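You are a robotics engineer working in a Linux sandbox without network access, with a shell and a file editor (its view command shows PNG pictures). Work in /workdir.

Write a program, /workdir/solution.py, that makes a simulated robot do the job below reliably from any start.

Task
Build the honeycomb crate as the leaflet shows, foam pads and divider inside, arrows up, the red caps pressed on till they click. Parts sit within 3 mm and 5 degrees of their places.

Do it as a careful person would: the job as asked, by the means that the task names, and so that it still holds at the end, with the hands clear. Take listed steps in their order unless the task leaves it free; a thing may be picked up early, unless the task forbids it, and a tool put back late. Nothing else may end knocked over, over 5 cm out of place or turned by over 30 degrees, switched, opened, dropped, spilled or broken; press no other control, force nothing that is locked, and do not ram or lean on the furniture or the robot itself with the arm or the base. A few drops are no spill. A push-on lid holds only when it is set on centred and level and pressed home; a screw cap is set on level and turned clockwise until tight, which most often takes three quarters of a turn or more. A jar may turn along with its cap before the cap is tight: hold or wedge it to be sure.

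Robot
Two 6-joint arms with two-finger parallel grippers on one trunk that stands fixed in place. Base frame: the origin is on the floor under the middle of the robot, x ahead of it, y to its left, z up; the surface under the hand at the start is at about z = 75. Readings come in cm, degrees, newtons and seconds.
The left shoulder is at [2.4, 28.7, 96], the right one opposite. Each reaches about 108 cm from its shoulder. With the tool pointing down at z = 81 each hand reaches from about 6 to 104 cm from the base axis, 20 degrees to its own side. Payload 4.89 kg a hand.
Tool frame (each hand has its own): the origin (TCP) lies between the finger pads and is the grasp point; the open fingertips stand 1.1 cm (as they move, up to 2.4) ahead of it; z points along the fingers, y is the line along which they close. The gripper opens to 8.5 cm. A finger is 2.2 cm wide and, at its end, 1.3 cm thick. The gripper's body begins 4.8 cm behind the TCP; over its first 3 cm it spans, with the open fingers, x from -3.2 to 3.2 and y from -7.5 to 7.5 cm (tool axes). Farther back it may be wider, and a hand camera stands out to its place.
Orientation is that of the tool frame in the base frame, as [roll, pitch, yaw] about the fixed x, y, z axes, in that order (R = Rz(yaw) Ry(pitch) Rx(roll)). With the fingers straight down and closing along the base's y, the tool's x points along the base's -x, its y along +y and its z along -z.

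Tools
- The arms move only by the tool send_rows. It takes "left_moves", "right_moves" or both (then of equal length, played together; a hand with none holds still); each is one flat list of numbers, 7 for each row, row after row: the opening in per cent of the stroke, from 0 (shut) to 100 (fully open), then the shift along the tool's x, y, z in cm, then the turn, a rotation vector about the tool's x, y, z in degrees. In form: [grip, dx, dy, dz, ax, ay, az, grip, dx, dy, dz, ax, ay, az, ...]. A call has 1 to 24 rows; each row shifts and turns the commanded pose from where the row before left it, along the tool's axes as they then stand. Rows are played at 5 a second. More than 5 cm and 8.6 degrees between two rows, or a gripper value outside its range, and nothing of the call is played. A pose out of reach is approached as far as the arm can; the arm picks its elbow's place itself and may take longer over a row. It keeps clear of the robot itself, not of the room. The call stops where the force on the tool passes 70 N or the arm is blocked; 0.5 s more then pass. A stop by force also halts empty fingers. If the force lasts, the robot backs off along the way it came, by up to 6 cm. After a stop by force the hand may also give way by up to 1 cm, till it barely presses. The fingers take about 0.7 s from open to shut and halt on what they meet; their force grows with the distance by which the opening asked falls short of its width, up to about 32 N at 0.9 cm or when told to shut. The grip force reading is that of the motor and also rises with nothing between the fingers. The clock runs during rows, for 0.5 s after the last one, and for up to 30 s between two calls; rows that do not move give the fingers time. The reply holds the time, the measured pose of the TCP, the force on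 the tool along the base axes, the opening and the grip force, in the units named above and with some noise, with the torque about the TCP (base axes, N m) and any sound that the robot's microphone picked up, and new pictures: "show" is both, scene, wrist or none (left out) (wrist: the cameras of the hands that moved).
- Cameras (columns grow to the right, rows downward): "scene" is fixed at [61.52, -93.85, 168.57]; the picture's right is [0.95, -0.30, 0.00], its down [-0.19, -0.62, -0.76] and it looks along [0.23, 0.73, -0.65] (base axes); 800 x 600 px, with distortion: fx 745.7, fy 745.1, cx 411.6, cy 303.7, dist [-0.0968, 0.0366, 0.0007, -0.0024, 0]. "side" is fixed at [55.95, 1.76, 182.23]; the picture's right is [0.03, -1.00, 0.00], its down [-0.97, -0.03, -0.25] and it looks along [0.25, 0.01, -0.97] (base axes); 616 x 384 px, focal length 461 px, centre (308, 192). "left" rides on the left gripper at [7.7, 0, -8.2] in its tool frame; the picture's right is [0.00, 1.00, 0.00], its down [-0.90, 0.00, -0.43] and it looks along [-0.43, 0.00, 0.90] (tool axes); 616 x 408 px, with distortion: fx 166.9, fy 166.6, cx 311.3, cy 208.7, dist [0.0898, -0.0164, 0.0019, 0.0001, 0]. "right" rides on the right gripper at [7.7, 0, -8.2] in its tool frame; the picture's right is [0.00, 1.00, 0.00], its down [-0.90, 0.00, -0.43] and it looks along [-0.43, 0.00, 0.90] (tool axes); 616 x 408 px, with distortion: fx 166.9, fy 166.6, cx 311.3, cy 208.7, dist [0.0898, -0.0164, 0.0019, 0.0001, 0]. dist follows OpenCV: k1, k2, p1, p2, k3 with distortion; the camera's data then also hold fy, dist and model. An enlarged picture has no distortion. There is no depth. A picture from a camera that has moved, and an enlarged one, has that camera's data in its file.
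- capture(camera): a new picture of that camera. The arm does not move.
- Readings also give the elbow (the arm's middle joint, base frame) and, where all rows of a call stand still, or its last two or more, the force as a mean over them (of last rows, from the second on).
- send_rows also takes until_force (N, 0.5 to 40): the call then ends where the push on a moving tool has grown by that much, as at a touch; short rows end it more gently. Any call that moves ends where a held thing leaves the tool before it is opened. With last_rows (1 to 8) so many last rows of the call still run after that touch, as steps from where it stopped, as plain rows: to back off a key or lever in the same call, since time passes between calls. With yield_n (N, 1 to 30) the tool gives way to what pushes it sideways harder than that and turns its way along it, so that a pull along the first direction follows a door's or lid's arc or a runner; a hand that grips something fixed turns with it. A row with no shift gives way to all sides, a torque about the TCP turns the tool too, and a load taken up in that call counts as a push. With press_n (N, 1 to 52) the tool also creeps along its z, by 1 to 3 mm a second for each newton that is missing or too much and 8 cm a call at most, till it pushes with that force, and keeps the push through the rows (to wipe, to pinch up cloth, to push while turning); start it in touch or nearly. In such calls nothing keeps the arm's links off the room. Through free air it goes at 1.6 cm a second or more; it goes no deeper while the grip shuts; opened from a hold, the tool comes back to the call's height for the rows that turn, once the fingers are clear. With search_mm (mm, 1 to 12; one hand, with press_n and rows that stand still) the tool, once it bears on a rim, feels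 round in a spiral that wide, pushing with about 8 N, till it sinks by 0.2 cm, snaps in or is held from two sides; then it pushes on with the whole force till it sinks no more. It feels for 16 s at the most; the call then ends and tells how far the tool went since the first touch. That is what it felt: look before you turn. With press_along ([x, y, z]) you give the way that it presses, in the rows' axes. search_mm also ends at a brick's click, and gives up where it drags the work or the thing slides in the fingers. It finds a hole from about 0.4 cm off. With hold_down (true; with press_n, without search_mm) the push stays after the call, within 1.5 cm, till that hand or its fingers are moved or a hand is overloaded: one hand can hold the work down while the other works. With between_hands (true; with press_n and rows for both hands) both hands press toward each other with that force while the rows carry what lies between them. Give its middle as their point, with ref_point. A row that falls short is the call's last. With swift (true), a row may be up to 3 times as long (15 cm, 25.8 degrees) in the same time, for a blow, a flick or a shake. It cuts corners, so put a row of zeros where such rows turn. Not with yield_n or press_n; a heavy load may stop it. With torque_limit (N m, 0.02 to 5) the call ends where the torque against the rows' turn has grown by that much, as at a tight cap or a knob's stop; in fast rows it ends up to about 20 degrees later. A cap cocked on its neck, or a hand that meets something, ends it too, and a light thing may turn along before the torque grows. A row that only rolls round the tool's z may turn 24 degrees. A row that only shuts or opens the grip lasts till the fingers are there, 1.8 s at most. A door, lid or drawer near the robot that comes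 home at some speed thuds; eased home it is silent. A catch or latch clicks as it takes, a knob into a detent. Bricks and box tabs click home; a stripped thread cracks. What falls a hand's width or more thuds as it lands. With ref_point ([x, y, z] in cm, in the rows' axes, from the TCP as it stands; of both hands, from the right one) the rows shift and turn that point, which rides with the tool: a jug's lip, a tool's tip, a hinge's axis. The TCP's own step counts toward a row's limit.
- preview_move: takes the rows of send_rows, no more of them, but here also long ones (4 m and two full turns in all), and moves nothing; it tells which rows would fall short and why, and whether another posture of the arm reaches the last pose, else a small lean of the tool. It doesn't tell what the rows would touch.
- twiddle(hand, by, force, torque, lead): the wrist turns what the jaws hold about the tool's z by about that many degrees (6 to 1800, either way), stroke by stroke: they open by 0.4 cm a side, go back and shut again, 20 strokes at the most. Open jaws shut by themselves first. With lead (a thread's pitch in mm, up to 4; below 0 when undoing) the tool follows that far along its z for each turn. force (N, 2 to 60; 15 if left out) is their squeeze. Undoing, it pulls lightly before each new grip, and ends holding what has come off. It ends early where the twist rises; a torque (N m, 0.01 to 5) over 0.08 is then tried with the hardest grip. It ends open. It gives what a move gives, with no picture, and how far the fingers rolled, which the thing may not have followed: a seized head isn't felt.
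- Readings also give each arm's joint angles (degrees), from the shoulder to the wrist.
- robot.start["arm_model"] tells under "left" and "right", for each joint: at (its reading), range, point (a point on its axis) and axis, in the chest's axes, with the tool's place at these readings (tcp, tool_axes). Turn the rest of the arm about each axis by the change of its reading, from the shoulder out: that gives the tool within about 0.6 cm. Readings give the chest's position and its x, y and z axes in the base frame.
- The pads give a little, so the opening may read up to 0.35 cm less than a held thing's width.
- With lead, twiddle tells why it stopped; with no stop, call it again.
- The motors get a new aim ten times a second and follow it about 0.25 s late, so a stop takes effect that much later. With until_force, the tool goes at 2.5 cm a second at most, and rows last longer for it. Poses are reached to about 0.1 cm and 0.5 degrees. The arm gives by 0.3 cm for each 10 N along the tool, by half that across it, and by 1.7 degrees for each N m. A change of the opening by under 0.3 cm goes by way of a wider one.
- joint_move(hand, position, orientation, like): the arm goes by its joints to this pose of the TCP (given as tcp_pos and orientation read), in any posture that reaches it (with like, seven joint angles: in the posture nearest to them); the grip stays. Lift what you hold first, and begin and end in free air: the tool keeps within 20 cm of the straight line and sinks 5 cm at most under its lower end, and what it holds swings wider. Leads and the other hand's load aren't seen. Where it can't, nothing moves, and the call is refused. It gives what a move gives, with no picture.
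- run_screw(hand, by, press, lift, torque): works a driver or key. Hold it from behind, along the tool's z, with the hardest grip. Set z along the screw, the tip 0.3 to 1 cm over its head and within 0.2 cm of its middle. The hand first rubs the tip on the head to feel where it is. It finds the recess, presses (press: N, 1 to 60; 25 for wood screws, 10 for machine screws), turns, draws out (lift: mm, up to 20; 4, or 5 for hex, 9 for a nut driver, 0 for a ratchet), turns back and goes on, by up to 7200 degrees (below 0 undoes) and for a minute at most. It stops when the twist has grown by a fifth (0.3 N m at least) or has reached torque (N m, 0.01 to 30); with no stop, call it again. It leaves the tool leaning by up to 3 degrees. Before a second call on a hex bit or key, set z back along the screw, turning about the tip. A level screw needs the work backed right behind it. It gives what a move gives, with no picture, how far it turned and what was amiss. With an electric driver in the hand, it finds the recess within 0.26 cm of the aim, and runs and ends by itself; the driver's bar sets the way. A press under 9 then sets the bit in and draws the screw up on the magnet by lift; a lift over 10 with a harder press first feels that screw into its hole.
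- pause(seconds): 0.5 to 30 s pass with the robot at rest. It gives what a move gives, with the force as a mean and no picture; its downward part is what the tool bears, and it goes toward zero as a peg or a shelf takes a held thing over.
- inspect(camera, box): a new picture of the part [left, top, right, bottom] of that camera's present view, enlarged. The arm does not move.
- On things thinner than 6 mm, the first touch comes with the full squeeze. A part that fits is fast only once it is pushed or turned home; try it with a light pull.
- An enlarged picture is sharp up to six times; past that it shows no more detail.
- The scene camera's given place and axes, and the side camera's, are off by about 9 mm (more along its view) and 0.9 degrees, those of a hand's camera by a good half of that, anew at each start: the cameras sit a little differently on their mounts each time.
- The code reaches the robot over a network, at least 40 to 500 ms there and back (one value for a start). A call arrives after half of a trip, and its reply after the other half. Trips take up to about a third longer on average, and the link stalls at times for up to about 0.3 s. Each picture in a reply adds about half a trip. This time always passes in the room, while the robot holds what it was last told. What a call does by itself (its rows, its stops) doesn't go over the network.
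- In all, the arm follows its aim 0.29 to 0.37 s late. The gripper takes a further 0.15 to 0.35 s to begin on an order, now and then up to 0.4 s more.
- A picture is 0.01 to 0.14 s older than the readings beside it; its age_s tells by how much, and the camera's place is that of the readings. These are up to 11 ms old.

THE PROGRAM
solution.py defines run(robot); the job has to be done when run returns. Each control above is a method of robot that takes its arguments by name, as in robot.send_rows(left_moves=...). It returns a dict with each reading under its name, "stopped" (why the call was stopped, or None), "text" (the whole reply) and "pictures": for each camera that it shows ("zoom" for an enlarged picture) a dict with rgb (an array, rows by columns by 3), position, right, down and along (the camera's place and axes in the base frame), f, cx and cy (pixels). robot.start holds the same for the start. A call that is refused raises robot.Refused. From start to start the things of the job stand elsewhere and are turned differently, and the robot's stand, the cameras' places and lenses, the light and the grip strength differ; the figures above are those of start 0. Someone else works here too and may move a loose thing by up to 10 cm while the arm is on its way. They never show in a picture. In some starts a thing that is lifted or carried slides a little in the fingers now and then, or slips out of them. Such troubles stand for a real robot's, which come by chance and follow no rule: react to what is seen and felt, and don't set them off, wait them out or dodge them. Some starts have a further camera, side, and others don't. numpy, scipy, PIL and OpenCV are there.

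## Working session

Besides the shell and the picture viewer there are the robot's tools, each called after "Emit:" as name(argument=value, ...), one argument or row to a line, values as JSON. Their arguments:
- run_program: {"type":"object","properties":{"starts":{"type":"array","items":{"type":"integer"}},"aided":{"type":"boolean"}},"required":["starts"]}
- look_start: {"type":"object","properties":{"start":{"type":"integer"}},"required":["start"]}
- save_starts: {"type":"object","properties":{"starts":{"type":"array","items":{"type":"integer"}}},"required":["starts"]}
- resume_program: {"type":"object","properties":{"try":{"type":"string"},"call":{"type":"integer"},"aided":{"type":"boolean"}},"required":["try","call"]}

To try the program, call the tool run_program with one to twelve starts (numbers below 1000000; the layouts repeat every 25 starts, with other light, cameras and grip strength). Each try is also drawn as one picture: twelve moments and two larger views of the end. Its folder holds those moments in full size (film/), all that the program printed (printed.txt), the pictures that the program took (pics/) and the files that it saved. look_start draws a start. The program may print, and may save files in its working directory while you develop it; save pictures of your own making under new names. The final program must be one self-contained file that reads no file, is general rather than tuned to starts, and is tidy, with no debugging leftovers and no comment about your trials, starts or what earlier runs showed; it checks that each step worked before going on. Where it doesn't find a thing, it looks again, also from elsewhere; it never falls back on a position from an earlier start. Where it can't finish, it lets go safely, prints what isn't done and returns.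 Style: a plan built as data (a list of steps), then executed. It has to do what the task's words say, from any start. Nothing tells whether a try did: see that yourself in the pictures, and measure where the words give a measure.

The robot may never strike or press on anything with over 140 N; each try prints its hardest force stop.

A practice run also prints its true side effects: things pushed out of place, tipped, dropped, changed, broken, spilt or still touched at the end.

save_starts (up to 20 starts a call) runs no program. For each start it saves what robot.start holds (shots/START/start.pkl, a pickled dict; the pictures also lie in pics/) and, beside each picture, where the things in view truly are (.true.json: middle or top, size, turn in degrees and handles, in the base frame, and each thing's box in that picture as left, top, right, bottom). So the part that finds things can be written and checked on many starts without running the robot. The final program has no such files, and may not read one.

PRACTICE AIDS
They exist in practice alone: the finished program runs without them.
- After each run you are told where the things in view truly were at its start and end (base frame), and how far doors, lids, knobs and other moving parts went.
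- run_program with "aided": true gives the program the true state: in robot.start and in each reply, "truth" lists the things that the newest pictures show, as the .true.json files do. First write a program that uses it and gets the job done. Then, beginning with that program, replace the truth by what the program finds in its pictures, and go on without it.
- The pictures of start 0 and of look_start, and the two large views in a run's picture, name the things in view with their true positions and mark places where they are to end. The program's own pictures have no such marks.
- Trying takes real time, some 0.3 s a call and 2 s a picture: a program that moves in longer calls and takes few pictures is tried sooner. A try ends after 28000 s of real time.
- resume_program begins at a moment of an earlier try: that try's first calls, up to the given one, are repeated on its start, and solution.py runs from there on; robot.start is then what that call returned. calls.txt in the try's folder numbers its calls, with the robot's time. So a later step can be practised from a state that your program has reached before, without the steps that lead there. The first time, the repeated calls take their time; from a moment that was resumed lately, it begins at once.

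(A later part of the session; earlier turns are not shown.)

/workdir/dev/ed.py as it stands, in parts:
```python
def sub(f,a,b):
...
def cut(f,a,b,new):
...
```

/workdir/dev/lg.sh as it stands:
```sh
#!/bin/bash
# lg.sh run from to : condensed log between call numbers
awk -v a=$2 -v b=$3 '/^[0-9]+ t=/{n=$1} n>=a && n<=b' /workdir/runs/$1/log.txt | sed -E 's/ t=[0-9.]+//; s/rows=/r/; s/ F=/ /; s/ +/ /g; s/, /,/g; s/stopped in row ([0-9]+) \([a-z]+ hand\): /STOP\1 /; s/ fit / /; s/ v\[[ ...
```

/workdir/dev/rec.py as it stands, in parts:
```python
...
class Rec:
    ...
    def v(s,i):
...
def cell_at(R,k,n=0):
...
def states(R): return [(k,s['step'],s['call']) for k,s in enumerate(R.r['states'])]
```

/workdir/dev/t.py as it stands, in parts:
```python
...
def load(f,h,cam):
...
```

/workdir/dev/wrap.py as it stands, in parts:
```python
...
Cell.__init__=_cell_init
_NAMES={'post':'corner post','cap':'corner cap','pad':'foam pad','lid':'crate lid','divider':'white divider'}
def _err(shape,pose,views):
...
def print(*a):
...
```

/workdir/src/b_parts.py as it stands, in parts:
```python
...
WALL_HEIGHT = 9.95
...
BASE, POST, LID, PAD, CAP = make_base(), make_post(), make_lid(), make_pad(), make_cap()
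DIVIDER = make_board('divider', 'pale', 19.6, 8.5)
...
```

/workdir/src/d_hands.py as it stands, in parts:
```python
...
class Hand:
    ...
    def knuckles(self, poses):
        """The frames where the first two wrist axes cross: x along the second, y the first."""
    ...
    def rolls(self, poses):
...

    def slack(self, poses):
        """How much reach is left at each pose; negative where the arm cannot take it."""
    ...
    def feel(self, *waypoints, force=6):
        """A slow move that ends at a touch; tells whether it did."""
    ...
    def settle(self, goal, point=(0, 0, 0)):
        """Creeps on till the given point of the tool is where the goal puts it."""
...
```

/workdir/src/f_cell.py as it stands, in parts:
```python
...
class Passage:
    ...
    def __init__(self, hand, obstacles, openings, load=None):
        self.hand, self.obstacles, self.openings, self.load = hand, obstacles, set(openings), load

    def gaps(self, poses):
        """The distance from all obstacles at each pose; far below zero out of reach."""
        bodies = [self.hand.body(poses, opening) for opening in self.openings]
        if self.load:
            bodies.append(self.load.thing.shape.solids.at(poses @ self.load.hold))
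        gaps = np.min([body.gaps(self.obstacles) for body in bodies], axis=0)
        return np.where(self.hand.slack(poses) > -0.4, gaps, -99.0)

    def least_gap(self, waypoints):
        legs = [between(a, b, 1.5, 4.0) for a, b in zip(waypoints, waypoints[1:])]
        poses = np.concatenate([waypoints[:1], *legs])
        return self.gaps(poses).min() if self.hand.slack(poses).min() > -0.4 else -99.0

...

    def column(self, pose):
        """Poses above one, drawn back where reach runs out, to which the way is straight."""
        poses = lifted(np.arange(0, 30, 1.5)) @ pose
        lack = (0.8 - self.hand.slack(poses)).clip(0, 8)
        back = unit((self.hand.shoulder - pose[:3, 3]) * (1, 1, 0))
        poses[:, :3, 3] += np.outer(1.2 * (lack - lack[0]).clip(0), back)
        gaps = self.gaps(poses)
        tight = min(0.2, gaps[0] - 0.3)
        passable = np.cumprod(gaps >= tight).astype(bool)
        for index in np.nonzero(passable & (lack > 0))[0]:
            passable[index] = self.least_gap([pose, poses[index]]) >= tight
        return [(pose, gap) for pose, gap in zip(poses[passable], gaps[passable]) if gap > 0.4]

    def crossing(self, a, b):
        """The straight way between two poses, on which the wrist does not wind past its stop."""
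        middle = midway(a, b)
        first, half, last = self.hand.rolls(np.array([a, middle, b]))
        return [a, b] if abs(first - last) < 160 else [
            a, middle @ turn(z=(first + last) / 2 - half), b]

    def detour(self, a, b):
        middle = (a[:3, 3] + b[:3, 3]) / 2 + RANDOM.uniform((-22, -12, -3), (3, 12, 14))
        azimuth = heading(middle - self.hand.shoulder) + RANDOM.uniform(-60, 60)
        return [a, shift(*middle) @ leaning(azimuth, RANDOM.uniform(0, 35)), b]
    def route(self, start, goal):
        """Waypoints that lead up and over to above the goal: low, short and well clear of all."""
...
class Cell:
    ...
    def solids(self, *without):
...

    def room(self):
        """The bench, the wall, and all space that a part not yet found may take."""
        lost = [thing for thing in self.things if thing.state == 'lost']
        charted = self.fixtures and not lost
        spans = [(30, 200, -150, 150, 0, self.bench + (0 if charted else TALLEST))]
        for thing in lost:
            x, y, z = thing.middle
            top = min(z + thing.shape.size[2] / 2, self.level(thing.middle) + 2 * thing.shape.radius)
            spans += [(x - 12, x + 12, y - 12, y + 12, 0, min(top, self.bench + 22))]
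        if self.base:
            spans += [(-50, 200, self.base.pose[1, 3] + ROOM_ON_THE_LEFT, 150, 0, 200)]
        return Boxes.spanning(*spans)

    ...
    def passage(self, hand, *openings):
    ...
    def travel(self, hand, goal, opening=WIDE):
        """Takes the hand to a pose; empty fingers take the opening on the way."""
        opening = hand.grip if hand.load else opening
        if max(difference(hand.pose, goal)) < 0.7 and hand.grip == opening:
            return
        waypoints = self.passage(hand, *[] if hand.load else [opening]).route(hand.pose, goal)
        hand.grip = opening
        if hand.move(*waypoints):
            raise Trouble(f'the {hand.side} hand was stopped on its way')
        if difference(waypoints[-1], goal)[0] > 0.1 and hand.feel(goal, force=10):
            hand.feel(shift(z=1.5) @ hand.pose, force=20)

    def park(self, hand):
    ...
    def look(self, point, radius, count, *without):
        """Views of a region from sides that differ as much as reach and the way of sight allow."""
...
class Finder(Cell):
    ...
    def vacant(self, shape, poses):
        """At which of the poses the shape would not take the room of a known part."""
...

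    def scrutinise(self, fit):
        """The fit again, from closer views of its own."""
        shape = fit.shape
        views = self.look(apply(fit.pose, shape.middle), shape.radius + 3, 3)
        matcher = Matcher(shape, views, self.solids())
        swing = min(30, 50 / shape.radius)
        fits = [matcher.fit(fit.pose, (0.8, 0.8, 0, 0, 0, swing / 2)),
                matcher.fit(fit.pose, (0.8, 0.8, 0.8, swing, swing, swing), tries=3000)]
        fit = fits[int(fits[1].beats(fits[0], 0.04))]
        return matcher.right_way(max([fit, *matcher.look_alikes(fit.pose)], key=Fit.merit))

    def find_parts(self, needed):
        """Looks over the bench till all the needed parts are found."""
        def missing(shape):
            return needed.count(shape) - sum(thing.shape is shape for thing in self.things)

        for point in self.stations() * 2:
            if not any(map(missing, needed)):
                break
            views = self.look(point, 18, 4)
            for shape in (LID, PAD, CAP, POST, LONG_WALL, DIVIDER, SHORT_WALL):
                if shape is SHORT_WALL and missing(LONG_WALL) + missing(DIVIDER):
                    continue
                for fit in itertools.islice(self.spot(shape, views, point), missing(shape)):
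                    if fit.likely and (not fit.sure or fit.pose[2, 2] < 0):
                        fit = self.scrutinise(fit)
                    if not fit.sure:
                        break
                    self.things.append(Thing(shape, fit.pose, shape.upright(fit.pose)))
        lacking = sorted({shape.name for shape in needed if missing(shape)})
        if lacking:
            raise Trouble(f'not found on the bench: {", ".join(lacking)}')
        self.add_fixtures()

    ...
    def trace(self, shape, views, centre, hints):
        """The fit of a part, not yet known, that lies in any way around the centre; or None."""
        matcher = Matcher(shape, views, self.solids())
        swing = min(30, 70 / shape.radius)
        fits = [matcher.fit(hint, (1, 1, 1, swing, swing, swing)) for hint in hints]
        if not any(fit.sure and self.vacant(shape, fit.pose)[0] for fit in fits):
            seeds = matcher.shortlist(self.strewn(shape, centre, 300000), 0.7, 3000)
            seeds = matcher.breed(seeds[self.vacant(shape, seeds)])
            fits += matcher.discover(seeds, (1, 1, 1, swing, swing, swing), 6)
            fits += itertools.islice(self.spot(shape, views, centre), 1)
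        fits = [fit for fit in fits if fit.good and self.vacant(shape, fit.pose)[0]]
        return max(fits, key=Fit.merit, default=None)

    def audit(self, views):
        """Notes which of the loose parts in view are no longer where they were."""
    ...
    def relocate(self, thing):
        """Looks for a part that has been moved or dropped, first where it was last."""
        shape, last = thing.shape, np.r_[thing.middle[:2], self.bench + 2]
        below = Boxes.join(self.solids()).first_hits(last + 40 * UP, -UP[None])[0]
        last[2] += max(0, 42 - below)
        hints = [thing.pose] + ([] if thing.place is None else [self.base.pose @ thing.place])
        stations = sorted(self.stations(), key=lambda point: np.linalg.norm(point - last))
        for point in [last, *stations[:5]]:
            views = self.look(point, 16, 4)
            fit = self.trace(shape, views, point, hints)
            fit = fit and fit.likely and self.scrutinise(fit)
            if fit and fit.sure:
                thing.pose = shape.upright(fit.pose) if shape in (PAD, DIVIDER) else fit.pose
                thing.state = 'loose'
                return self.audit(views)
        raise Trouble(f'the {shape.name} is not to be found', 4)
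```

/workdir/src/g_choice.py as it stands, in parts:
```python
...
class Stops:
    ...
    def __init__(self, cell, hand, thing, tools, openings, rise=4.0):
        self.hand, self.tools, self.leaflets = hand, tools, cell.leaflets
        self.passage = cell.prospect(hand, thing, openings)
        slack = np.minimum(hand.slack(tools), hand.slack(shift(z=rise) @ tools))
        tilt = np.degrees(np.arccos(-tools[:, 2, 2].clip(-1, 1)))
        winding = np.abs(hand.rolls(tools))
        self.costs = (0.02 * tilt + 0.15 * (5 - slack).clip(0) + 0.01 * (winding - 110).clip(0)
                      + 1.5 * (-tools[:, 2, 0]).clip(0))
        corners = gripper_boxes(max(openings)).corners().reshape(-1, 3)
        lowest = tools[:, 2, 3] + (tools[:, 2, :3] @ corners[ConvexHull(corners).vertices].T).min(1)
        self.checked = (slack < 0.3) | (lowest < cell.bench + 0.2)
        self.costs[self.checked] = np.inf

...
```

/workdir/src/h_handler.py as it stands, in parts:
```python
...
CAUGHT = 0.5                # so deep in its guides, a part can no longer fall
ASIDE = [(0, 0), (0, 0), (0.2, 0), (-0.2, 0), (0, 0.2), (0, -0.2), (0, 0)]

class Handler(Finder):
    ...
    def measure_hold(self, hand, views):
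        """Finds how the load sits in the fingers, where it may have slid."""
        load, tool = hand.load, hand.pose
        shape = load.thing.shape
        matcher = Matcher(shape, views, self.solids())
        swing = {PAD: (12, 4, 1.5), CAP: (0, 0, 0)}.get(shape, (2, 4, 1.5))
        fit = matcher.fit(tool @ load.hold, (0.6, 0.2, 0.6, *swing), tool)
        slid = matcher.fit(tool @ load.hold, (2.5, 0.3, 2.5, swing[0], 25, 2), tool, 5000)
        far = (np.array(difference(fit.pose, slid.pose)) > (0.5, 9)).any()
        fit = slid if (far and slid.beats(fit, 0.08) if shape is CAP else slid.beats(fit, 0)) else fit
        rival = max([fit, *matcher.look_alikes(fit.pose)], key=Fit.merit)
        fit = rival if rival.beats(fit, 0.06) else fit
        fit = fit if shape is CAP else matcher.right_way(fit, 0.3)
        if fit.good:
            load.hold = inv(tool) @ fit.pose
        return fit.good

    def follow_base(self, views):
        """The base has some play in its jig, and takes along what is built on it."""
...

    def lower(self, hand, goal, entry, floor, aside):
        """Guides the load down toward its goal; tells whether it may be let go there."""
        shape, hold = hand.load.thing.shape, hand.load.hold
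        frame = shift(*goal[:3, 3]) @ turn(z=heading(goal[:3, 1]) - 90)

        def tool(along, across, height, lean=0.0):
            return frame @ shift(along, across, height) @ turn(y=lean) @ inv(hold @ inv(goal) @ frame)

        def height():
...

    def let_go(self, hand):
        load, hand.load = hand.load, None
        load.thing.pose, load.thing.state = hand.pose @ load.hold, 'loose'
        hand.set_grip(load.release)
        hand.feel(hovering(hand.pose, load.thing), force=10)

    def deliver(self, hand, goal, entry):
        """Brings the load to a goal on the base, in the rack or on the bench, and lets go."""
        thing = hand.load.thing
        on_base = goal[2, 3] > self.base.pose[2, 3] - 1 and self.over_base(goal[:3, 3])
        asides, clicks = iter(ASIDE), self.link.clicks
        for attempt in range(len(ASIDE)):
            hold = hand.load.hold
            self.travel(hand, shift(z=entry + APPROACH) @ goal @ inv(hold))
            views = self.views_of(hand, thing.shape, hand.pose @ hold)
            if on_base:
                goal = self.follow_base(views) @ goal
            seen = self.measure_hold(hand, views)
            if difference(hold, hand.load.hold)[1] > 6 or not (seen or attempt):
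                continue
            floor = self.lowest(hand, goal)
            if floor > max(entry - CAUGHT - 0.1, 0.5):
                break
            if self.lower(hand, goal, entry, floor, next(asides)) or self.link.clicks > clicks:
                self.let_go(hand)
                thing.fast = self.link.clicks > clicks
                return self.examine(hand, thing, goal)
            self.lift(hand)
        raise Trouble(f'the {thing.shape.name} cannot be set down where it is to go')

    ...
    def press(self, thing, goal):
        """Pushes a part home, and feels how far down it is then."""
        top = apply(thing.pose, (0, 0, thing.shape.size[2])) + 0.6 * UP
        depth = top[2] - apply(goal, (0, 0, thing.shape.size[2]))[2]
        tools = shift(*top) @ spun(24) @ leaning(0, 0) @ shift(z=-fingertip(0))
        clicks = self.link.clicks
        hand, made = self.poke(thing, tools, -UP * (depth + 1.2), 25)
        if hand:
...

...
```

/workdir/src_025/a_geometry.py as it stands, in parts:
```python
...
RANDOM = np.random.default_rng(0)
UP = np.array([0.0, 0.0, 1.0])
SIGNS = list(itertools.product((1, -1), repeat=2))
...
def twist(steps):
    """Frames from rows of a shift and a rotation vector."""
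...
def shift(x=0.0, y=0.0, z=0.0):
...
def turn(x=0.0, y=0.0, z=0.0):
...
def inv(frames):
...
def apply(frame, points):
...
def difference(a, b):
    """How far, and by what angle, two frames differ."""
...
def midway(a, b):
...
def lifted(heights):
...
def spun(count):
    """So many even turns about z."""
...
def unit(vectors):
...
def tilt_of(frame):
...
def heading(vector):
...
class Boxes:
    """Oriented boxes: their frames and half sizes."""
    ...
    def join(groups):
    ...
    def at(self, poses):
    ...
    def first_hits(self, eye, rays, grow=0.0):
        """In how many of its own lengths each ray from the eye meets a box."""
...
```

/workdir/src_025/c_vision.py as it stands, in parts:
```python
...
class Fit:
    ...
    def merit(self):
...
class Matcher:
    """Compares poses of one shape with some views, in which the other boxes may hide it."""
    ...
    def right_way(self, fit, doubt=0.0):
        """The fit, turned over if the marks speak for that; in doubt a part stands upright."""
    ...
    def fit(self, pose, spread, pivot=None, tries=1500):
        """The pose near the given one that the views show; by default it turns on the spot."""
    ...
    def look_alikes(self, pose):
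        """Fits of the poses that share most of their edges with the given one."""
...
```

```bash
cd /workdir; dev/lg.sh 026_start38 256 298 150 | grep -v "pad\|divider" | awk '!/fit[0-9]+ post/ || !seen[$3 $4 $5]++' | cut -c1-125
```

```text
256 R r17 6 [90.65,-20.62,84.73] [180.0,0.2,89.4] w=4.81 [0.2 0. 0.7] 
257 R r1 6 [90.51,-20.51,84.68] [180.0,0.2,89.4] w=4.81 [-0.6 -0.5 -0.2] 
258 R r1 6 [90.57,-20.65,84.43] [180.0,0.2,89.4] w=4.81 [ 0.6 1.1 -0.3] 
259 R r1 [90.57,-20.64,84.45] [180.0,0.2,89.4] w=3.13 [0.5 0.4 0.2] 
260 R r6 20 [90.49,-20.55,87.37] [179.8,0.7,89.0] w=3.13 [-0.7 -0.4 0. ] 
261 R r14 [68.58,-6.17,96.9] [180.0,0.2,89.7] w=3.13 [-0.8 -0.1 -0.2] 
262 R r7 10 [68.5,-6.67,93.75] [-179.9,0.2,89.7] w=3.13 [ 0.2 0.2 -0.5] 
 fit146 base [75.16 4.08 80.33 0. 0. 90. ] e=0.93 c=0.93 
 fit147 post [67.77 -6.12 85.27 2.21 0.79 -0.1 ] e=0.81 c=0.78 err [-0.1 0.18 0.13] tilt 2.3/0
 fit148 post [67.74 -6.12 85.22 2.41 1.03 -1.15] e=0.81 c=0.78 err [-0.09 0.15 0.08] tilt 2.6/0
 fit149 post [67.95 -6.37 85.26 0.73 -2.23 91.35] e=0.69 c=0.68 err [-1.03 -0.08 0.13] tilt 2.3/0
 fit150 post [ 68.08 -6.41 85.25 -2.19 -0.84 178.49] e=0.58 c=0.62 err [-0.89 -1.19 0.09] tilt 2.3/0
 fit151 post [ 67.71 -5.91 85.28 -0.95 2.15 -94.38] e=0.73 c=0.69 err [-0.2 -0.75 0.09] tilt 2.3/0
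 hold post True 0.56 2.5 
265 R r5 6 [68.55,-6.55,91.64] [179.2,2.6,89.6] w=3.13 [ 0.4 0.1 -0.4] 
266 R r3 6 [68.57,-6.57,91.39] [179.2,2.7,89.6] w=3.13 [0.1 0.6 0.9] STOP3 the force on the tool changed by as much as was as
267 R r6 20 [68.43,-6.5,94.39] [179.2,2.6,89.6] w=3.13 [ 0.5 -0.6 -0.3] 
 fit152 base [75.16 4.1 80.33 0. 0. 90.02] e=0.95 c=0.88 
 fit153 post [67.81 -6.27 85.94 -0.52 -0.34 -1.44] e=0.83 c=0.80 err [-0.16 0.22 0.19] tilt 0.6/3
 fit154 post [67.83 -6.26 85.89 0.01 -0.04 -0.25] e=0.82 c=0.78 err [-0.13 0.18 0.14] tilt 0.0/3
 fit155 post [68. -6.52 85.95 -0.32 0.53 90.74] e=0.72 c=0.67 err [-1.09 -0.02 0.19] tilt 0.6/3
 fit156 post [ 68.1 -6.5 85.95 0.51 0.36 176.89] e=0.63 c=0.63 err [-1.01 -1.06 0.2 ] tilt 0.6/3
 fit157 post [ 67.82 -6.16 85.94 0.36 -0.51 -93.51] e=0.72 c=0.67 err [-0.2 -0.78 0.2 ] tilt 0.6/3
 hold post True 0.07 1.3 
270 R r6 6 [68.77,-6.71,91.58] [179.4,2.2,90.7] w=3.13 [-0.1 0.3 -0.6] 
271 R r1 6 [68.67,-6.75,91.6] [179.4,2.2,90.7] w=3.13 [ 0.3 0. -0.9] 
272 R r1 6 [68.63,-6.66,91.59] [179.4,2.2,90.7] w=3.13 [ 0. 0.9 -0.2] 
273 R r3 6 [68.63,-6.65,91.38] [179.4,2.2,90.7] w=3.13 [-0.8 0.8 -0.2] STOP3 the force on the tool changed by as much as was 
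274 R r6 20 [68.63,-6.69,94.42] [179.4,2.2,90.7] w=3.13 [ 0.1 -0.3 -0.3] 
275 R r3 [68.62,-6.68,95.13] [179.7,1.7,91.4] w=3.13 [ 0.1 0. -0.6] 
276 R r3 10 [68.67,-6.57,93.66] [179.7,1.8,91.4] w=3.13 [ 0.1 -0.2 -0.2] 
 fit158 base [75.17 4.1 80.33 0. 0. 90.05] e=0.92 c=0.85 
 fit159 post [67.96 -6.34 85.13 0.45 0.7 0.48] e=0.82 c=0.78 err [-0.12 0.06 0.17] tilt 0.8/2
 fit160 post [67.96 -6.31 85.15 0.49 0.59 0.95] e=0.83 c=0.78 err [-0.13 0.09 0.2 ] tilt 0.8/2
 fit161 post [68.14 -6.59 85.15 0.59 -0.5 91.62] e=0.68 c=0.69 err [-1.06 -0.2 0.21] tilt 0.8/2
 fit162 post [ 68.28 -6.62 85.15 -0.51 -0.58 -177.38] e=0.55 c=0.63 err [-0.87 -1.35 0.2 ] tilt 0.8/2
 fit163 post [ 67.95 -6.06 85.16 -0.61 0.47 -91.23] e=0.72 c=0.71 err [-0.14 -0.78 0.19] tilt 0.8/2
 hold post True 0.10 0.8 
279 R r5 6 [68.8,-6.66,91.66] [179.6,2.3,90.9] w=3.13 [1. 0.2 0. ] 
280 R r3 6 [68.82,-6.63,91.39] [179.5,2.2,90.9] w=3.13 [0.1 1.1 0.7] STOP3 the force on the tool changed by as much as was as
281 R r6 20 [68.71,-6.68,94.41] [179.6,2.3,90.9] w=3.13 [-0.2 -0.1 -0.5] 
 fit164 base [75.16 4.09 80.33 0. 0. 90.01] e=0.96 c=0.88 
 fit165 post [68.03 -6.45 85.98 -0.5 -0.06 0.15] e=0.80 c=0.80 err [-0.13 0.26 0.23] tilt 0.5/2
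 fit166 post [68.04 -6.44 85.99 -0.43 -0.09 0.27] e=0.80 c=0.79 err [-0.13 0.26 0.23] tilt 0.4/2
 fit167 post [68.24 -6.75 85.99 -0.08 0.44 92.22] e=0.72 c=0.70 err [-1.04 -0.07 0.23] tilt 0.4/2
 fit168 post [ 68.41 -6.81 85.99 0.43 0.1 179.25] e=0.54 c=0.66 err [-0.86 -1.21 0.24] tilt 0.4/2
 fit169 post [ 68.01 -6.14 85.98 0.1 -0.43 -90.48] e=0.76 c=0.71 err [-0.16 -0.54 0.24] tilt 0.4/2
 hold post True 0.10 0.7 
284 R r6 6 [68.56,-6.74,91.5] [179.7,1.7,90.4] w=3.13 [-0.1 -0.1 -0.4] 
285 R r1 6 [68.44,-6.67,91.6] [179.7,1.8,90.4] w=3.13 [0. 0.5 0.4] 
286 R r3 6 [68.38,-6.71,91.38] [179.7,1.8,90.4] w=3.13 [0.3 0.3 1.3] STOP3 the force on the tool changed by as much as was as
287 R r6 20 [68.34,-6.72,94.39] [179.7,1.8,90.4] w=3.13 [-0.7 0.6 -0.6] 
288 R r3 [68.6,-6.76,95.19] [179.7,1.8,90.9] w=3.13 [ 0.1 0.2 -0.3] 
289 R r4 10 [68.55,-6.66,93.59] [179.7,1.8,90.9] w=3.13 [-0.4 0.5 0. ] 
 fit170 base [75.16 4.1 80.33 0. 0. 90.01] e=0.93 c=0.92 
 fit171 post [67.84 -6.35 85.11 0.63 0.61 0.73] e=0.81 c=0.78 err [-0.05 0.14 0.16] tilt 0.9/2
 fit172 post [67.83 -6.36 85. 1. 0.85 -0.15] e=0.79 c=0.75 err [-0.03 0.07 0.05] tilt 1.3/2
 fit173 post [68.04 -6.62 85.1 0.6 -0.64 91.98] e=0.68 c=0.70 err [-0.96 -0.16 0.16] tilt 0.9/2
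 fit174 post [ 68.18 -6.72 85.1 -0.61 -0.63 178.89] e=0.58 c=0.62 err [-0.81 -1.33 0.15] tilt 0.9/2
 fit175 post [ 67.81 -6.16 85.11 -0.65 0.59 -92.37] e=0.73 c=0.69 err [-0.09 -0.8 0.15] tilt 0.9/2
 hold post True 0.06 0.9 
292 R r4 6 [68.69,-6.46,91.62] [179.0,2.2,90.3] w=3.13 [-0.6 0.1 -0.3] 
293 R r1 6 [68.6,-6.5,91.64] [179.0,2.2,90.3] w=3.13 [-0.1 -0.4 -0.4] 
294 R r3 6 [68.47,-6.42,90.29] [178.9,2.5,90.3] w=3.13 [0.7 0.7 0.9] 
295 R r2 12 [68.53,-6.55,89.71] [179.1,2.0,90.3] w=3.13 [-0.7 4.3 1.4] 
296 R r3 12 [68.62,-6.66,88.96] [179.4,2.3,90.3] w=3.08 [0.5 1.6 1.2] STOP3 the force on the tool changed by as much as was a
297 R r1 [68.75,-6.7,88.94] [178.8,2.6,90.3] w=4.8 [ 0.1 -0.5 -0.1] 
298 R r18 10 [68.48,-6.66,97.94] [178.5,3.0,90.3] w=4.8 [-0.6 0.1 0.3] 
 fit176 post [68.14 -6.67 80.33 0. 0. -0.39] e=0.85 c=0.59 err [-0.01 -0.02 0.08] tilt 0.0/0
 fit177 post [68.11 -6.6 80.28 0.58 0.17 -0.69] e=0.84 c=0.62 err [-0.01 -0.02 0.03] tilt 0.6/0
 fit178 post [68.11 -6.59 80.29 0.58 0.19 -0.81] e=0.85 c=0.62 err [-0.01 -0.02 0.04] tilt 0.6/0
== 8 set a corner post
```

```bash
cd /workdir; cat > /tmp/h1.py <<'E'
exec(open('/workdir/dev/rec.py').read())
name=sys.argv[1]; NM={'post':'corner post','cap':'corner cap','pad':'foam pad','lid':'crate lid','divider':'white divider'}
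for d in sorted(glob.glob('/workdir/runs/02[56]_*')):
    R=Rec(d.split('/')[-1]); last=-99
    for k,f in enumerate(R.r['fits']):
        if f['shape']==name and f['kind']=='fit' and tuple(f['spread'][:3])==(0.6,0.2,0.6):
            first=f['call']-last>14; last=f['call']
            if not first: continue
            m,_=R.m(k); sh=m.shape; ts=[t for v in m.views for t in v.truth if t['name']==NM.get(name,name)]
            c=apply(f['pose'],sh.middle); t=min(ts,key=lambda t:np.linalg.norm(c-t['centre']))
            g=R.r['fits'][k+1]; n=m.fit(f['pose'],(.25,.1,.25,.3,.5,.5),f['pivot'],300)
            e=lambda p:f"{np.linalg.norm((apply(p,sh.middle)-t['centre'])[:2]):.2f}/{tilt_of(p):.1f}"
            print(d[-9:].replace('start',''),f"T{t['tilt']} nom {e(f['pose'])} near {e(n.pose)} {n.edges:.2f} fit {e(f['result'])} {f['edges']:.2f} wide {e(g['result'])} {g['edges']:.2f}",end=' | ' if k%2 else '\n',flush=True)
    R.c={}
E
python3 /tmp/h1.py post | tr '|' '\n' | sed 's/^ //' | awk '{printf "%-88s", $0; if (NR%2==0) print ""}'
```

```text
5_25 T0 nom 0.02/0.4 near 0.04/0.7 0.82 fit 0.04/0.7 0.82 wide 0.04/0.7 0.81            5_25 T0 nom 0.02/0.4 near 0.03/0.5 0.95 fit 0.03/0.5 0.95 wide 0.03/0.5 0.95            
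5_25 T0 nom 0.08/0.3 near 0.11/1.6 0.80 fit 0.13/0.5 0.85 wide 0.12/1.7 0.81            5_25 T0 nom 0.14/0.2 near 0.11/0.4 0.84 fit 0.07/0.5 0.87 wide 0.10/0.4 0.88            
5_27 T0 nom 0.07/0.2 near 0.09/0.3 0.85 fit 0.09/0.3 0.85 wide 0.09/0.3 0.85            5_27 T0 nom 0.06/0.3 near 0.02/0.6 0.96 fit 0.02/0.7 0.96 wide 0.02/0.7 0.96            
5_27 T0 nom 0.04/0.3 near 0.05/0.4 0.88 fit 0.05/0.5 0.88 wide 0.05/0.4 0.88            5_27 T1 nom 0.07/0.5 near 0.12/1.4 0.90 fit 0.11/1.2 0.91 wide 0.11/1.2 0.91            
5_29 T0 nom 0.05/0.1 near 0.08/0.6 0.85 fit 0.08/0.6 0.84 wide 0.08/0.6 0.85            5_29 T5 nom 0.12/0.4 near 0.12/3.6 0.83 fit 0.06/5.6 0.94 wide 0.06/5.6 0.94            
5_29 T0 nom 0.08/0.5 near 0.11/0.6 0.86 fit 0.11/0.6 0.86 wide 0.11/0.4 0.84            5_29 T0 nom 0.05/0.2 near 0.11/0.6 0.90 fit 0.10/0.6 0.91 wide 0.10/0.6 0.91            
5_30 T0 nom 0.04/0.3 near 0.04/0.3 0.87 fit 0.04/0.3 0.87 wide 0.04/0.3 0.87            5_30 T0 nom 0.08/0.3 near 0.05/0.6 0.91 fit 0.06/0.6 0.93 wide 0.06/0.6 0.91            
5_30 T0 nom 0.05/0.4 near 0.09/0.8 0.84 fit 0.09/0.9 0.85 wide 0.09/0.9 0.85            5_30 T0 nom 0.05/0.1 near 0.04/0.5 0.81 fit 0.05/0.5 0.81 wide 0.04/0.6 0.81            
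5_31 T0 nom 0.09/0.3 near 0.08/0.3 0.79 fit 0.08/0.3 0.79 wide 0.08/0.3 0.80            5_31 T0 nom 0.05/0.2 near 0.03/0.3 0.93 fit 0.03/0.4 0.93 wide 0.03/0.4 0.93            
5_31 T0 nom 0.03/0.4 near 0.23/0.7 0.80 fit 0.21/1.1 0.79 wide 0.05/0.8 0.84            5_31 T0 nom 0.01/0.2 near 0.01/0.3 0.89 fit 0.01/0.2 0.90 wide 0.01/0.2 0.91            
5_32 T0 nom 0.08/0.1 near 0.12/0.8 0.77 fit 0.12/0.8 0.78 wide 0.12/0.8 0.78            5_32 T0 nom 0.06/0.2 near 0.05/0.1 0.95 fit 0.06/0.1 0.95 wide 0.06/0.1 0.94            
5_32 T0 nom 0.11/0.4 near 0.13/0.7 0.90 fit 0.12/0.6 0.89 wide 0.13/0.6 0.89            5_32 T0 nom 0.05/0.3 near 0.08/0.9 0.88 fit 0.08/0.9 0.88 wide 0.09/1.0 0.88            
5_34 T0 nom 0.12/0.1 near 0.09/0.3 0.84 fit 0.09/0.3 0.84 wide 0.09/0.3 0.84            5_34 T0 nom 0.10/0.4 near 0.10/0.8 0.94 fit 0.10/0.8 0.93 wide 0.10/0.8 0.94            
5_34 T0 nom 0.09/0.5 near 0.10/0.8 0.85 fit 0.10/0.8 0.87 wide 0.10/0.8 0.86            5_34 T1 nom 0.01/0.8 near 0.11/1.0 0.89 fit 0.09/0.9 0.87 wide 0.09/0.9 0.87            
5_35 T0 nom 0.06/0.1 near 0.01/0.4 0.79 fit 0.01/0.5 0.81 wide 0.01/0.4 0.81            5_35 T1 nom 0.17/0.1 near 0.07/1.3 0.93 fit 0.07/1.3 0.94 wide 0.07/1.3 0.93            
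5_35 T0 nom 0.11/0.4 near 0.08/0.4 0.94 fit 0.08/0.4 0.93 wide 0.08/0.4 0.94            5_35 T1 nom 0.09/0.3 near 0.09/0.3 0.93 fit 0.09/0.3 0.93 wide 0.09/0.3 0.93            
6_27 T0 nom 0.04/0.4 near 0.04/0.2 0.86 fit 0.04/0.2 0.86 wide 0.04/0.2 0.86            6_27 T0 nom 0.09/0.2 near 0.05/0.7 0.93 fit 0.04/0.7 0.94 wide 0.04/0.7 0.94            
6_27 T1 nom 0.04/0.4 near 0.06/1.2 0.92 fit 0.06/1.2 0.92 wide 0.05/1.2 0.92            6_27 T0 nom 0.16/0.6 near 0.04/0.4 0.88 fit 0.04/0.3 0.88 wide 0.04/0.4 0.89            
6_30 T0 nom 0.03/0.0 near 0.08/0.6 0.82 fit 0.08/0.7 0.82 wide 0.08/0.7 0.82            6_30 T0 nom 0.09/0.2 near 0.07/0.4 0.92 fit 0.08/0.5 0.92 wide 0.08/0.5 0.91            
6_30 T1 nom 0.00/0.1 near 0.07/0.9 0.90 fit 0.06/0.8 0.90 wide 0.05/0.9 0.90            6_30 T1 nom 0.02/0.5 near 0.05/1.1 0.87 fit 0.04/1.1 0.88 wide 0.04/1.1 0.88            
6_34 T0 nom 0.04/0.1 near 0.05/0.3 0.85 fit 0.05/0.3 0.85 wide 0.05/0.3 0.85            6_34 T1 nom 0.06/0.4 near 0.01/0.7 0.92 fit 0.01/0.8 0.92 wide 0.01/0.8 0.92            
6_34 T0 nom 0.05/0.3 near 0.13/0.6 0.84 fit 0.13/0.6 0.84 wide 0.13/0.6 0.84            6_34 T1 nom 0.09/0.6 near 0.04/0.8 0.92 fit 0.05/0.8 0.92 wide 0.05/0.8 0.92            
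6_35 T0 nom 0.07/0.1 near 0.09/0.5 0.83 fit 0.10/0.5 0.84 wide 0.10/0.5 0.84            6_35 T1 nom 0.10/0.6 near 0.15/0.5 0.95 fit 0.15/0.5 0.95 wide 0.15/0.5 0.95            
6_35 T1 nom 0.11/0.6 near 0.10/1.8 0.81 fit 0.09/2.0 0.81 wide 0.10/1.9 0.81            6_35 T0 nom 0.13/0.7 near 0.17/1.3 0.83 fit 0.13/0.4 0.83 wide 0.13/0.4 0.83            
6_36 T0 nom 0.06/0.2 near 0.06/0.3 0.79 fit 0.06/0.4 0.79 wide 0.06/0.4 0.80            6_36 T0 nom 0.11/0.3 near 0.09/0.3 0.92 fit 0.09/0.3 0.92 wide 0.09/0.3 0.92            
6_36 T0 nom 0.05/0.0 near 0.07/0.4 0.83 fit 0.07/0.4 0.87 wide 0.06/0.4 0.84            6_36 T0 nom 0.08/0.5 near 0.07/0.3 0.90 fit 0.07/0.2 0.91 wide 0.07/0.2 0.91            
6_38 T1 nom 0.15/0.2 near 0.14/0.8 0.82 fit 0.15/0.9 0.81 wide 0.15/0.9 0.81            6_38 T0 nom 0.03/0.2 near 0.04/0.6 0.92 fit 0.04/0.6 0.91 wide 0.04/0.6 0.91            
6_38 T0 nom 0.07/0.2 near 0.20/2.3 0.81 fit 0.21/2.3 0.81 wide 0.17/2.6 0.81            6_38 T0 nom 0.11/0.4 near 0.09/0.7 0.90 fit 0.08/0.8 0.89 wide 0.09/0.7 0.90            
6_39 T0 nom 0.05/0.3 near 0.07/0.1 0.83 fit 0.07/0.1 0.83 wide 0.07/0.1 0.83            6_39 T1 nom 0.08/0.2 near 0.05/0.6 0.94 fit 0.05/0.6 0.94 wide 0.05/0.7 0.94            
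6_39 T0 nom 0.06/0.3 near 0.05/0.7 0.87 fit 0.04/0.8 0.83 wide 0.05/0.8 0.86            6_39 T0 nom 0.05/0.6 near 0.05/0.5 0.91 fit 0.05/0.6 0.92 wide 0.05/0.6 0.92            
6_41 T1 nom 0.13/0.1 near 0.12/1.1 0.81 fit 0.12/1.1 0.81 wide 0.12/1.1 0.81            6_41 T0 nom 0.11/0.1 near 0.09/0.1 0.92 fit 0.08/0.2 0.93 wide 0.08/0.2 0.93            
6_41 T0 nom 0.05/0.2 near 0.16/1.2 0.77 fit 0.15/1.3 0.77 wide 0.09/2.6 0.77            6_41 T1 nom 0.13/0.5 near 0.10/1.0 0.89 fit 0.11/1.1 0.88 wide 0.10/1.3 0.82            
6_42 T1 nom 0.10/0.3 near 0.14/1.2 0.81 fit 0.14/1.3 0.82 wide 0.13/1.3 0.81            6_42 T0 nom 0.10/0.3 near 0.07/0.4 0.93 fit 0.08/0.4 0.93 wide 0.08/0.4 0.93            
6_42 T0 nom 0.07/0.4 near 0.03/0.4 0.84 fit 0.25/0.9 0.75 wide 0.03/0.4 0.84            6_42 T0 nom 0.01/0.4 near 0.03/0.7 0.88 fit 0.03/0.8 0.89 wide 0.04/0.8 0.88            
```

```bash
cd /workdir; cat > /tmp/d1.py <<'E'
exec(open('/workdir/dev/rec.py').read())
R=Rec('026_start40'); print(states(R)[-8:])
c=cell_at(R,-3,15); h=c.hands[0]; P=lifted(np.arange(0,12,1.5))@h.pose
print(h.slack(P),h.rolls(P)); k=h.knuckles(P); print(np.abs((P[:, :3, 2] * k[:, :3, 1]).sum(1)))
p=c.passage(h); print(p.gaps(P), len(p.column(h.pose)))
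E
python3 /tmp/d1.py
```

```text
[(8, 3, 190), (9, 3, 227), (10, 3, 233), (11, 3, 233), (12, 3, 233), (13, 3, 233), (14, 3, 233), (15, 3, 233)]
[-0.177 -0.364 -0.578 -0.819 -1.087 -1.381 -1.701 -2.047] [98.083 98.083 98.083 98.083 98.083 98.083 98.083 98.083]
[0.465 0.465 0.465 0.465 0.465 0.465 0.465 0.465]
[  0.399   0.399 -99.    -99.    -99.    -99.    -99.    -99.   ] 0
```

```bash
cd /workdir; cat >> /tmp/d1.py <<'E'
b=h.boxes; o=p.obstacles
for i in range(len(b.half)):
    for j in range(len(o.half)):
        g=Boxes(b.frames[i:i+1],b.half[i:i+1]).gaps(Boxes(o.frames[j:j+1],o.half[j:j+1]))[0]
        if g<1: print(i,j,g,b.frames[i,:3,3],b.half[i],o.frames[j,:3,3],o.half[j])
E
python3 /tmp/d1.py
```

```text
[(8, 3, 190), (9, 3, 227), (10, 3, 233), (11, 3, 233), (12, 3, 233), (13, 3, 233), (14, 3, 233), (15, 3, 233)]
[-0.177 -0.364 -0.578 -0.819 -1.087 -1.381 -1.701 -2.047] [98.083 98.083 98.083 98.083 98.083 98.083 98.083 98.083]
[0.465 0.465 0.465 0.465 0.465 0.465 0.465 0.465]
[  0.399   0.399 -99.    -99.    -99.    -99.    -99.    -99.   ] 0
16 1 0.398505124667885 [ 86.785  46.664 105.397] [4.  9.5 4. ] [ 75.    103.528 100.   ] [125.     46.472 100.   ]
```

```bash
cd /workdir; cat > /tmp/e3.py <<'E'
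exec(open('/workdir/dev/ed.py').read())
# passage
sub('src/f_cell.py','''        self.hand, self.obstacles, self.openings, self.load = hand, obstacles, set(openings), load
''','''        self.hand, self.obstacles, self.openings, self.load = hand, obstacles, set(openings), load
        self.least_slack = min(-0.4, hand.slack(hand.pose[None])[0] - 0.4)
''')
sub('src/f_cell.py',"return np.where(self.hand.slack(poses) > -0.4, gaps, -99.0)","return np.where(self.hand.slack(poses) > self.least_slack, gaps, -99.0)")
sub('src/f_cell.py',"if self.hand.slack(poses).min() > -0.4 else -99.0","if self.hand.slack(poses).min() > self.least_slack else -99.0")
cut('src/f_cell.py','''    def column(self''','''    def crossing(''','''    def column(self, pose):
        """Poses above one, drawn back where reach runs out, to which the way is straight."""
        heights = np.arange(0, 30, 1.5)
        poses = lifted(heights) @ pose
        lack = (0.8 - self.hand.slack(poses)).clip(0, 8)
        back = unit((self.hand.shoulder - pose[:3, 3]) * (1, 1, 0))
        poses[:, :3, 3] += np.outer((1.2 * (lack - min(lack[0], 0.5))).clip(0, heights), back)
        gaps = self.gaps(poses)
        tight = np.clip(gaps[0] - 0.3, -50, 0.2)
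        passable = np.cumprod(gaps >= tight).astype(bool)
        for index in np.nonzero(passable & (lack > 0))[0]:
            passable[index] = self.least_gap([pose, poses[index]]) >= tight
        return [(end, gap) for end, gap in zip(poses[passable], gaps[passable]) if gap > 0.4]

    def exits(self, pose):
        """Roomier poses in any direction from a tight one, to which the way is no tighter."""
        steps = RANDOM.uniform((-8, -8, 1, -12, -12, -15), (4, 8, 9, 12, 12, 15), (200, 6))
        poses = shift(*pose[:3, 3]) @ twist(steps) @ shift(*-pose[:3, 3]) @ pose
        gaps, tight = self.gaps(poses), np.clip(self.gaps(pose[None])[0] - 0.1, -50, 0.2)
        ends = [poses[index] for index in np.argsort(-gaps)[:20] if gaps[index] > 0.6]
        return [end for end in ends if self.least_gap([pose, end]) >= tight]

''')
sub('src/f_cell.py','''        waypoints = self.passage(hand, *[] if hand.load else [opening]).route(hand.pose, goal)
        hand.grip = opening
''','''        passage = self.passage(hand, *[] if hand.load else [opening])
        if not passage.column(hand.pose):
            hand.feel(*self.passage(hand).exits(hand.pose)[:1], force=10)
        waypoints = passage.route(hand.pose, goal)
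        hand.grip = opening
''')
sub('src/f_cell.py','''    def room(self):''','''    def floor_under(self, point):
        depth = Boxes.join(self.solids()).first_hits(point, -UP[None])[0]
        return max(self.bench, point[2] - depth)

    def room(self):''')
cut('src/f_cell.py','''    def scrutinise(self''','''    def find_parts(''','''    def could_rest(self, fit):
        """Whether a part would stay as the fit has it: lying on the bench, or touching another."""
        shape = fit.shape
        points = apply(fit.pose, shape.vertices)
        feet = points[points[:, 2] < self.bench + 0.5] - apply(fit.pose, shape.middle)
        lies = ((feet @ spun(8)[:, :3, 0].T).max(0, initial=-1) > 0).all()
        return lies or shape.solids.at(fit.pose).gaps(Boxes.join(self.solids()))[0] < 0.3

    def credit(self, fit):
        return fit.merit() - 0.2 * fit.count * (not self.could_rest(fit))

    def laid_flat(self, shape, pose):
        """The pose tipped onto the nearest of the part's sides, on whatever is below it."""
        middle, axis = apply(pose, shape.middle), pose[:3, np.abs(pose[2, :3]).argmax()]
        tipping = unit(np.cross(axis, UP * axis[2])) * math.degrees(math.acos(min(1, abs(axis[2]))))
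        pose = shift(*middle) @ turn(*tipping) @ shift(*-middle) @ pose
        return shift(z=self.floor_under(middle) - apply(pose, shape.vertices)[:, 2].min()) @ pose

    def scrutinise(self, fit):
        """The fit again, from closer views of its own."""
        shape = fit.shape
        views = self.look(apply(fit.pose, shape.middle), shape.radius + 3, 3)
        matcher = Matcher(shape, views, self.solids())
        swing = min(30, 50 / shape.radius)
        free = matcher.fit(fit.pose, (0.8, 0.8, 0.8, swing, swing, swing), tries=3000)
        flat = matcher.fit(self.laid_flat(shape, free.pose), (1.2, 1.2, 0, 0, 0, swing))
        level = matcher.fit(fit.pose, (0.8, 0.8, 0, 0, 0, swing / 2))
        doubts = (flat, 0), (level, 0.05 * (tilt_of(fit.pose) > 0.1)), (free, 0.05)
        fit, _ = max(doubts, key=lambda pair: self.credit(pair[0]) - pair[1] * pair[0].count)
        return matcher.right_way(max([fit, *matcher.look_alikes(fit.pose)], key=Fit.merit))

''')
sub('src/f_cell.py',"if not any(fit.sure and self.vacant(shape, fit.pose)[0] for fit in fits):","if not any(fit.sure and self.could_rest(fit) and self.vacant(shape, fit.pose)[0]\n                   for fit in fits):")
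sub('src/f_cell.py',"        return max(fits, key=Fit.merit, default=None)\n\n    def audit","        return max(fits, key=self.credit, default=None)\n\n    def audit")
sub('src/f_cell.py','''        shape, last = thing.shape, np.r_[thing.middle[:2], self.bench + 2]
        below = Boxes.join(self.solids()).first_hits(last + 40 * UP, -UP[None])[0]
        last[2] += max(0, 42 - below)
''','''        shape, last = thing.shape, thing.middle
        last[2] = self.floor_under(last + 40 * UP) + 2
''')
sub('src/g_choice.py','''        self.costs = (0.02 * tilt + 0.15 * (5 - slack).clip(0) + 0.01 * (winding - 110).clip(0)
                      + 1.5 * (-tools[:, 2, 0]).clip(0))''','''        self.costs = (0.02 * tilt + 0.12 * (6 - slack).clip(0) + 0.4 * (2.5 - slack).clip(0)
                      + 0.01 * (winding - 110).clip(0) + 1.5 * (-tools[:, 2, 0]).clip(0))''')
# lowering
sub('src/h_handler.py',"ASIDE = [(0, 0), (0, 0), (0.2, 0), (-0.2, 0), (0, 0.2), (0, -0.2), (0, 0)]",
"""ACROSS = np.array([(0, 0), (0, 0.28), (0, -0.28)])  # offsets at which a part feels for its guides
AROUND = np.r_[ACROSS, 0.14 * np.array(SIGNS) * (1.73, 1)]""")
cut('src/h_handler.py','''    def lower(self''','''    def let_go(''','''    def lower(self, hand, goal, entry, floor):
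        """Feels the load into its guides and down toward its goal; tells whether it went in."""
        shape, hold = hand.load.thing.shape, hand.load.hold
        frame = shift(*goal[:3, 3]) @ turn(z=heading(goal[:3, 1]) - 90)
        offset, clicks = np.zeros(2), self.link.clicks

        def tool(height, along=0.0, lean=0.0):
            there = frame @ shift(along + offset[0], offset[1], height) @ turn(y=lean)
            return there @ inv(frame) @ goal @ inv(hold)

        def height():
            return (hand.pose @ hold)[2, 3] - goal[2, 3]

        def dip(upper, lower):
            hand.feel(tool(*upper))
            hand.settle(tool(*upper), hold[:3, 3])
            hand.feel(tool(*lower))
            tipping = shape not in (POST, CAP) and hand.force[2] > 2.5
            return not entry or height() < lower[0] + 0.35 and not tipping

        stages = [([max(entry, floor) + 0.4], [max(entry - 0.9, floor, 0.3)])]
        if entry == WALL_HEIGHT:    # one end, then the other, then past the end of the divider
            lean = math.degrees(0.9 / shape.size[0])
            way = max((1, -1), key=lambda way: hand.slack(tool(entry, 0, way * lean)[None])[0])
            stages = [((entry + 0.85, -0.35 * way, way * lean), (entry, -0.35 * way, way * lean)),
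                      ((entry, 0.25 * way, way * lean), (entry - 0.6, 0.25 * way)),
                      ([DIVIDER.size[2] + 0.5], [DIVIDER.size[2] - 0.7])]
        for stage in stages:
            for offset in offset + (AROUND if shape in (POST, CAP, LID) else ACROSS):
                if dip(*stage) or self.link.clicks > clicks:
                    break
            else:
                return False
        if floor > 0.3:
            hand.settle(tool(floor), hold[:3, 3])
            return True
        force = 4 if not entry else 18 if shape is CAP else 8
        for level in [*np.arange(height() - 0.7, 0.6, -3), -0.4]:
            if hand.feel(tool(level), force=force):
                break
        return height() < 0.5 or entry in (0, WALL_HEIGHT) or self.link.clicks > clicks

''')
sub('src/h_handler.py',"""        asides, clicks = iter(ASIDE), self.link.clicks
        for attempt in range(len(ASIDE)):""","""        clicks = self.link.clicks
        for attempt in range(4):""")
sub('src/h_handler.py',"if self.lower(hand, goal, entry, floor, next(asides)) or self.link.clicks > clicks:","if self.lower(hand, goal, entry, floor):")
sub('src/h_handler.py',"""        if fit.good:
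            load.hold = inv(tool) @ fit.pose
""","""        if fit.good:
            seen = inv(tool) @ fit.pose
            doubtful = shape is POST and (np.array(difference(load.hold, seen)) < (0.7, 3)).all()
            load.hold = midway(load.hold, seen) if doubtful else seen
""")
E
python3 /tmp/e3.py && dev/build.sh && cat > /tmp/d2.py <<'E'
exec(open('/workdir/dev/rec.py').read())
R=Rec('026_start40')
c=cell_at(R,-3,15); h=c.hands[0]; c.park(h); print(h.pose[:3,3])
c=cell_at(R,4,15); t=[t for t in c.things if t.state=='lost'][0]
for k in (65,77,92,107,118):
    m,f=R.m(k); c.look=lambda *a: m.views
    g=c.scrutinise(Fit(PAD,f['pose'],1,1,1)); print(k,g.pose[:3,3],tilt_of(g.pose),g.edges,g.colour,g.sure)
E
python3 /tmp/d2.py; python3 /tmp/p1.py 2 13
```

```text
2255 solution.py
[ 52.076  32.093 108.08 ]
65 [96.81  29.107 75.009] 0.0 0.7421383647798742 0.9803921568627451 True
77 [96.781 29.128 75.009] 0.0 0.8043478260869565 0.9803921568627451 True
92 [96.799 29.146 75.009] 0.0 0.7950310559006211 0.9803921568627451 True
107 [96.781 29.15  75.009] 0.01192091155995077 0.8043478260869565 0.9803921568627451 True
118 [92.68  29.211 75.009] 0.011920911590524334 0.8493589743589743 0.9803921568627451 True
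2 11s pL2.4/0,0 pL3.2/6,6 stL3.7(89,36) stL2.9(89,30) stL5.2(91,42) stL5.6(95,28) pR1.5/0,0 pR3.9/20,20 pR1.1/0,0 pR2.1/5,5 dR2.4/0,0 lR3.2/20,20 lR0.8/0,0 sR3.9/10,10 sR1.4/0,0 lL1.8/0,0 cL1.4/0,0 cL1.2/0,0 cL2.5/10,10 cL3.5/10,10
13 11s pL2.5/0,0 pL3.1/6,6 stL2.1(89,33) stL2.8(92,40) stL5.0(93,28) stL6.1(96,35) pR1.5/0,0 pR3.9/20,20 pR1.1/0,0 pR2.1/5,5 dR2.4/0,0 lR3.2/20,20 lR0.8/0,0 sR3.9/10,10 sR1.4/0,0 lL1.8/0,0 cL1.4/0,0 cL1.6/0,0 cL2.1/5,5 cL3.6/10,10
```

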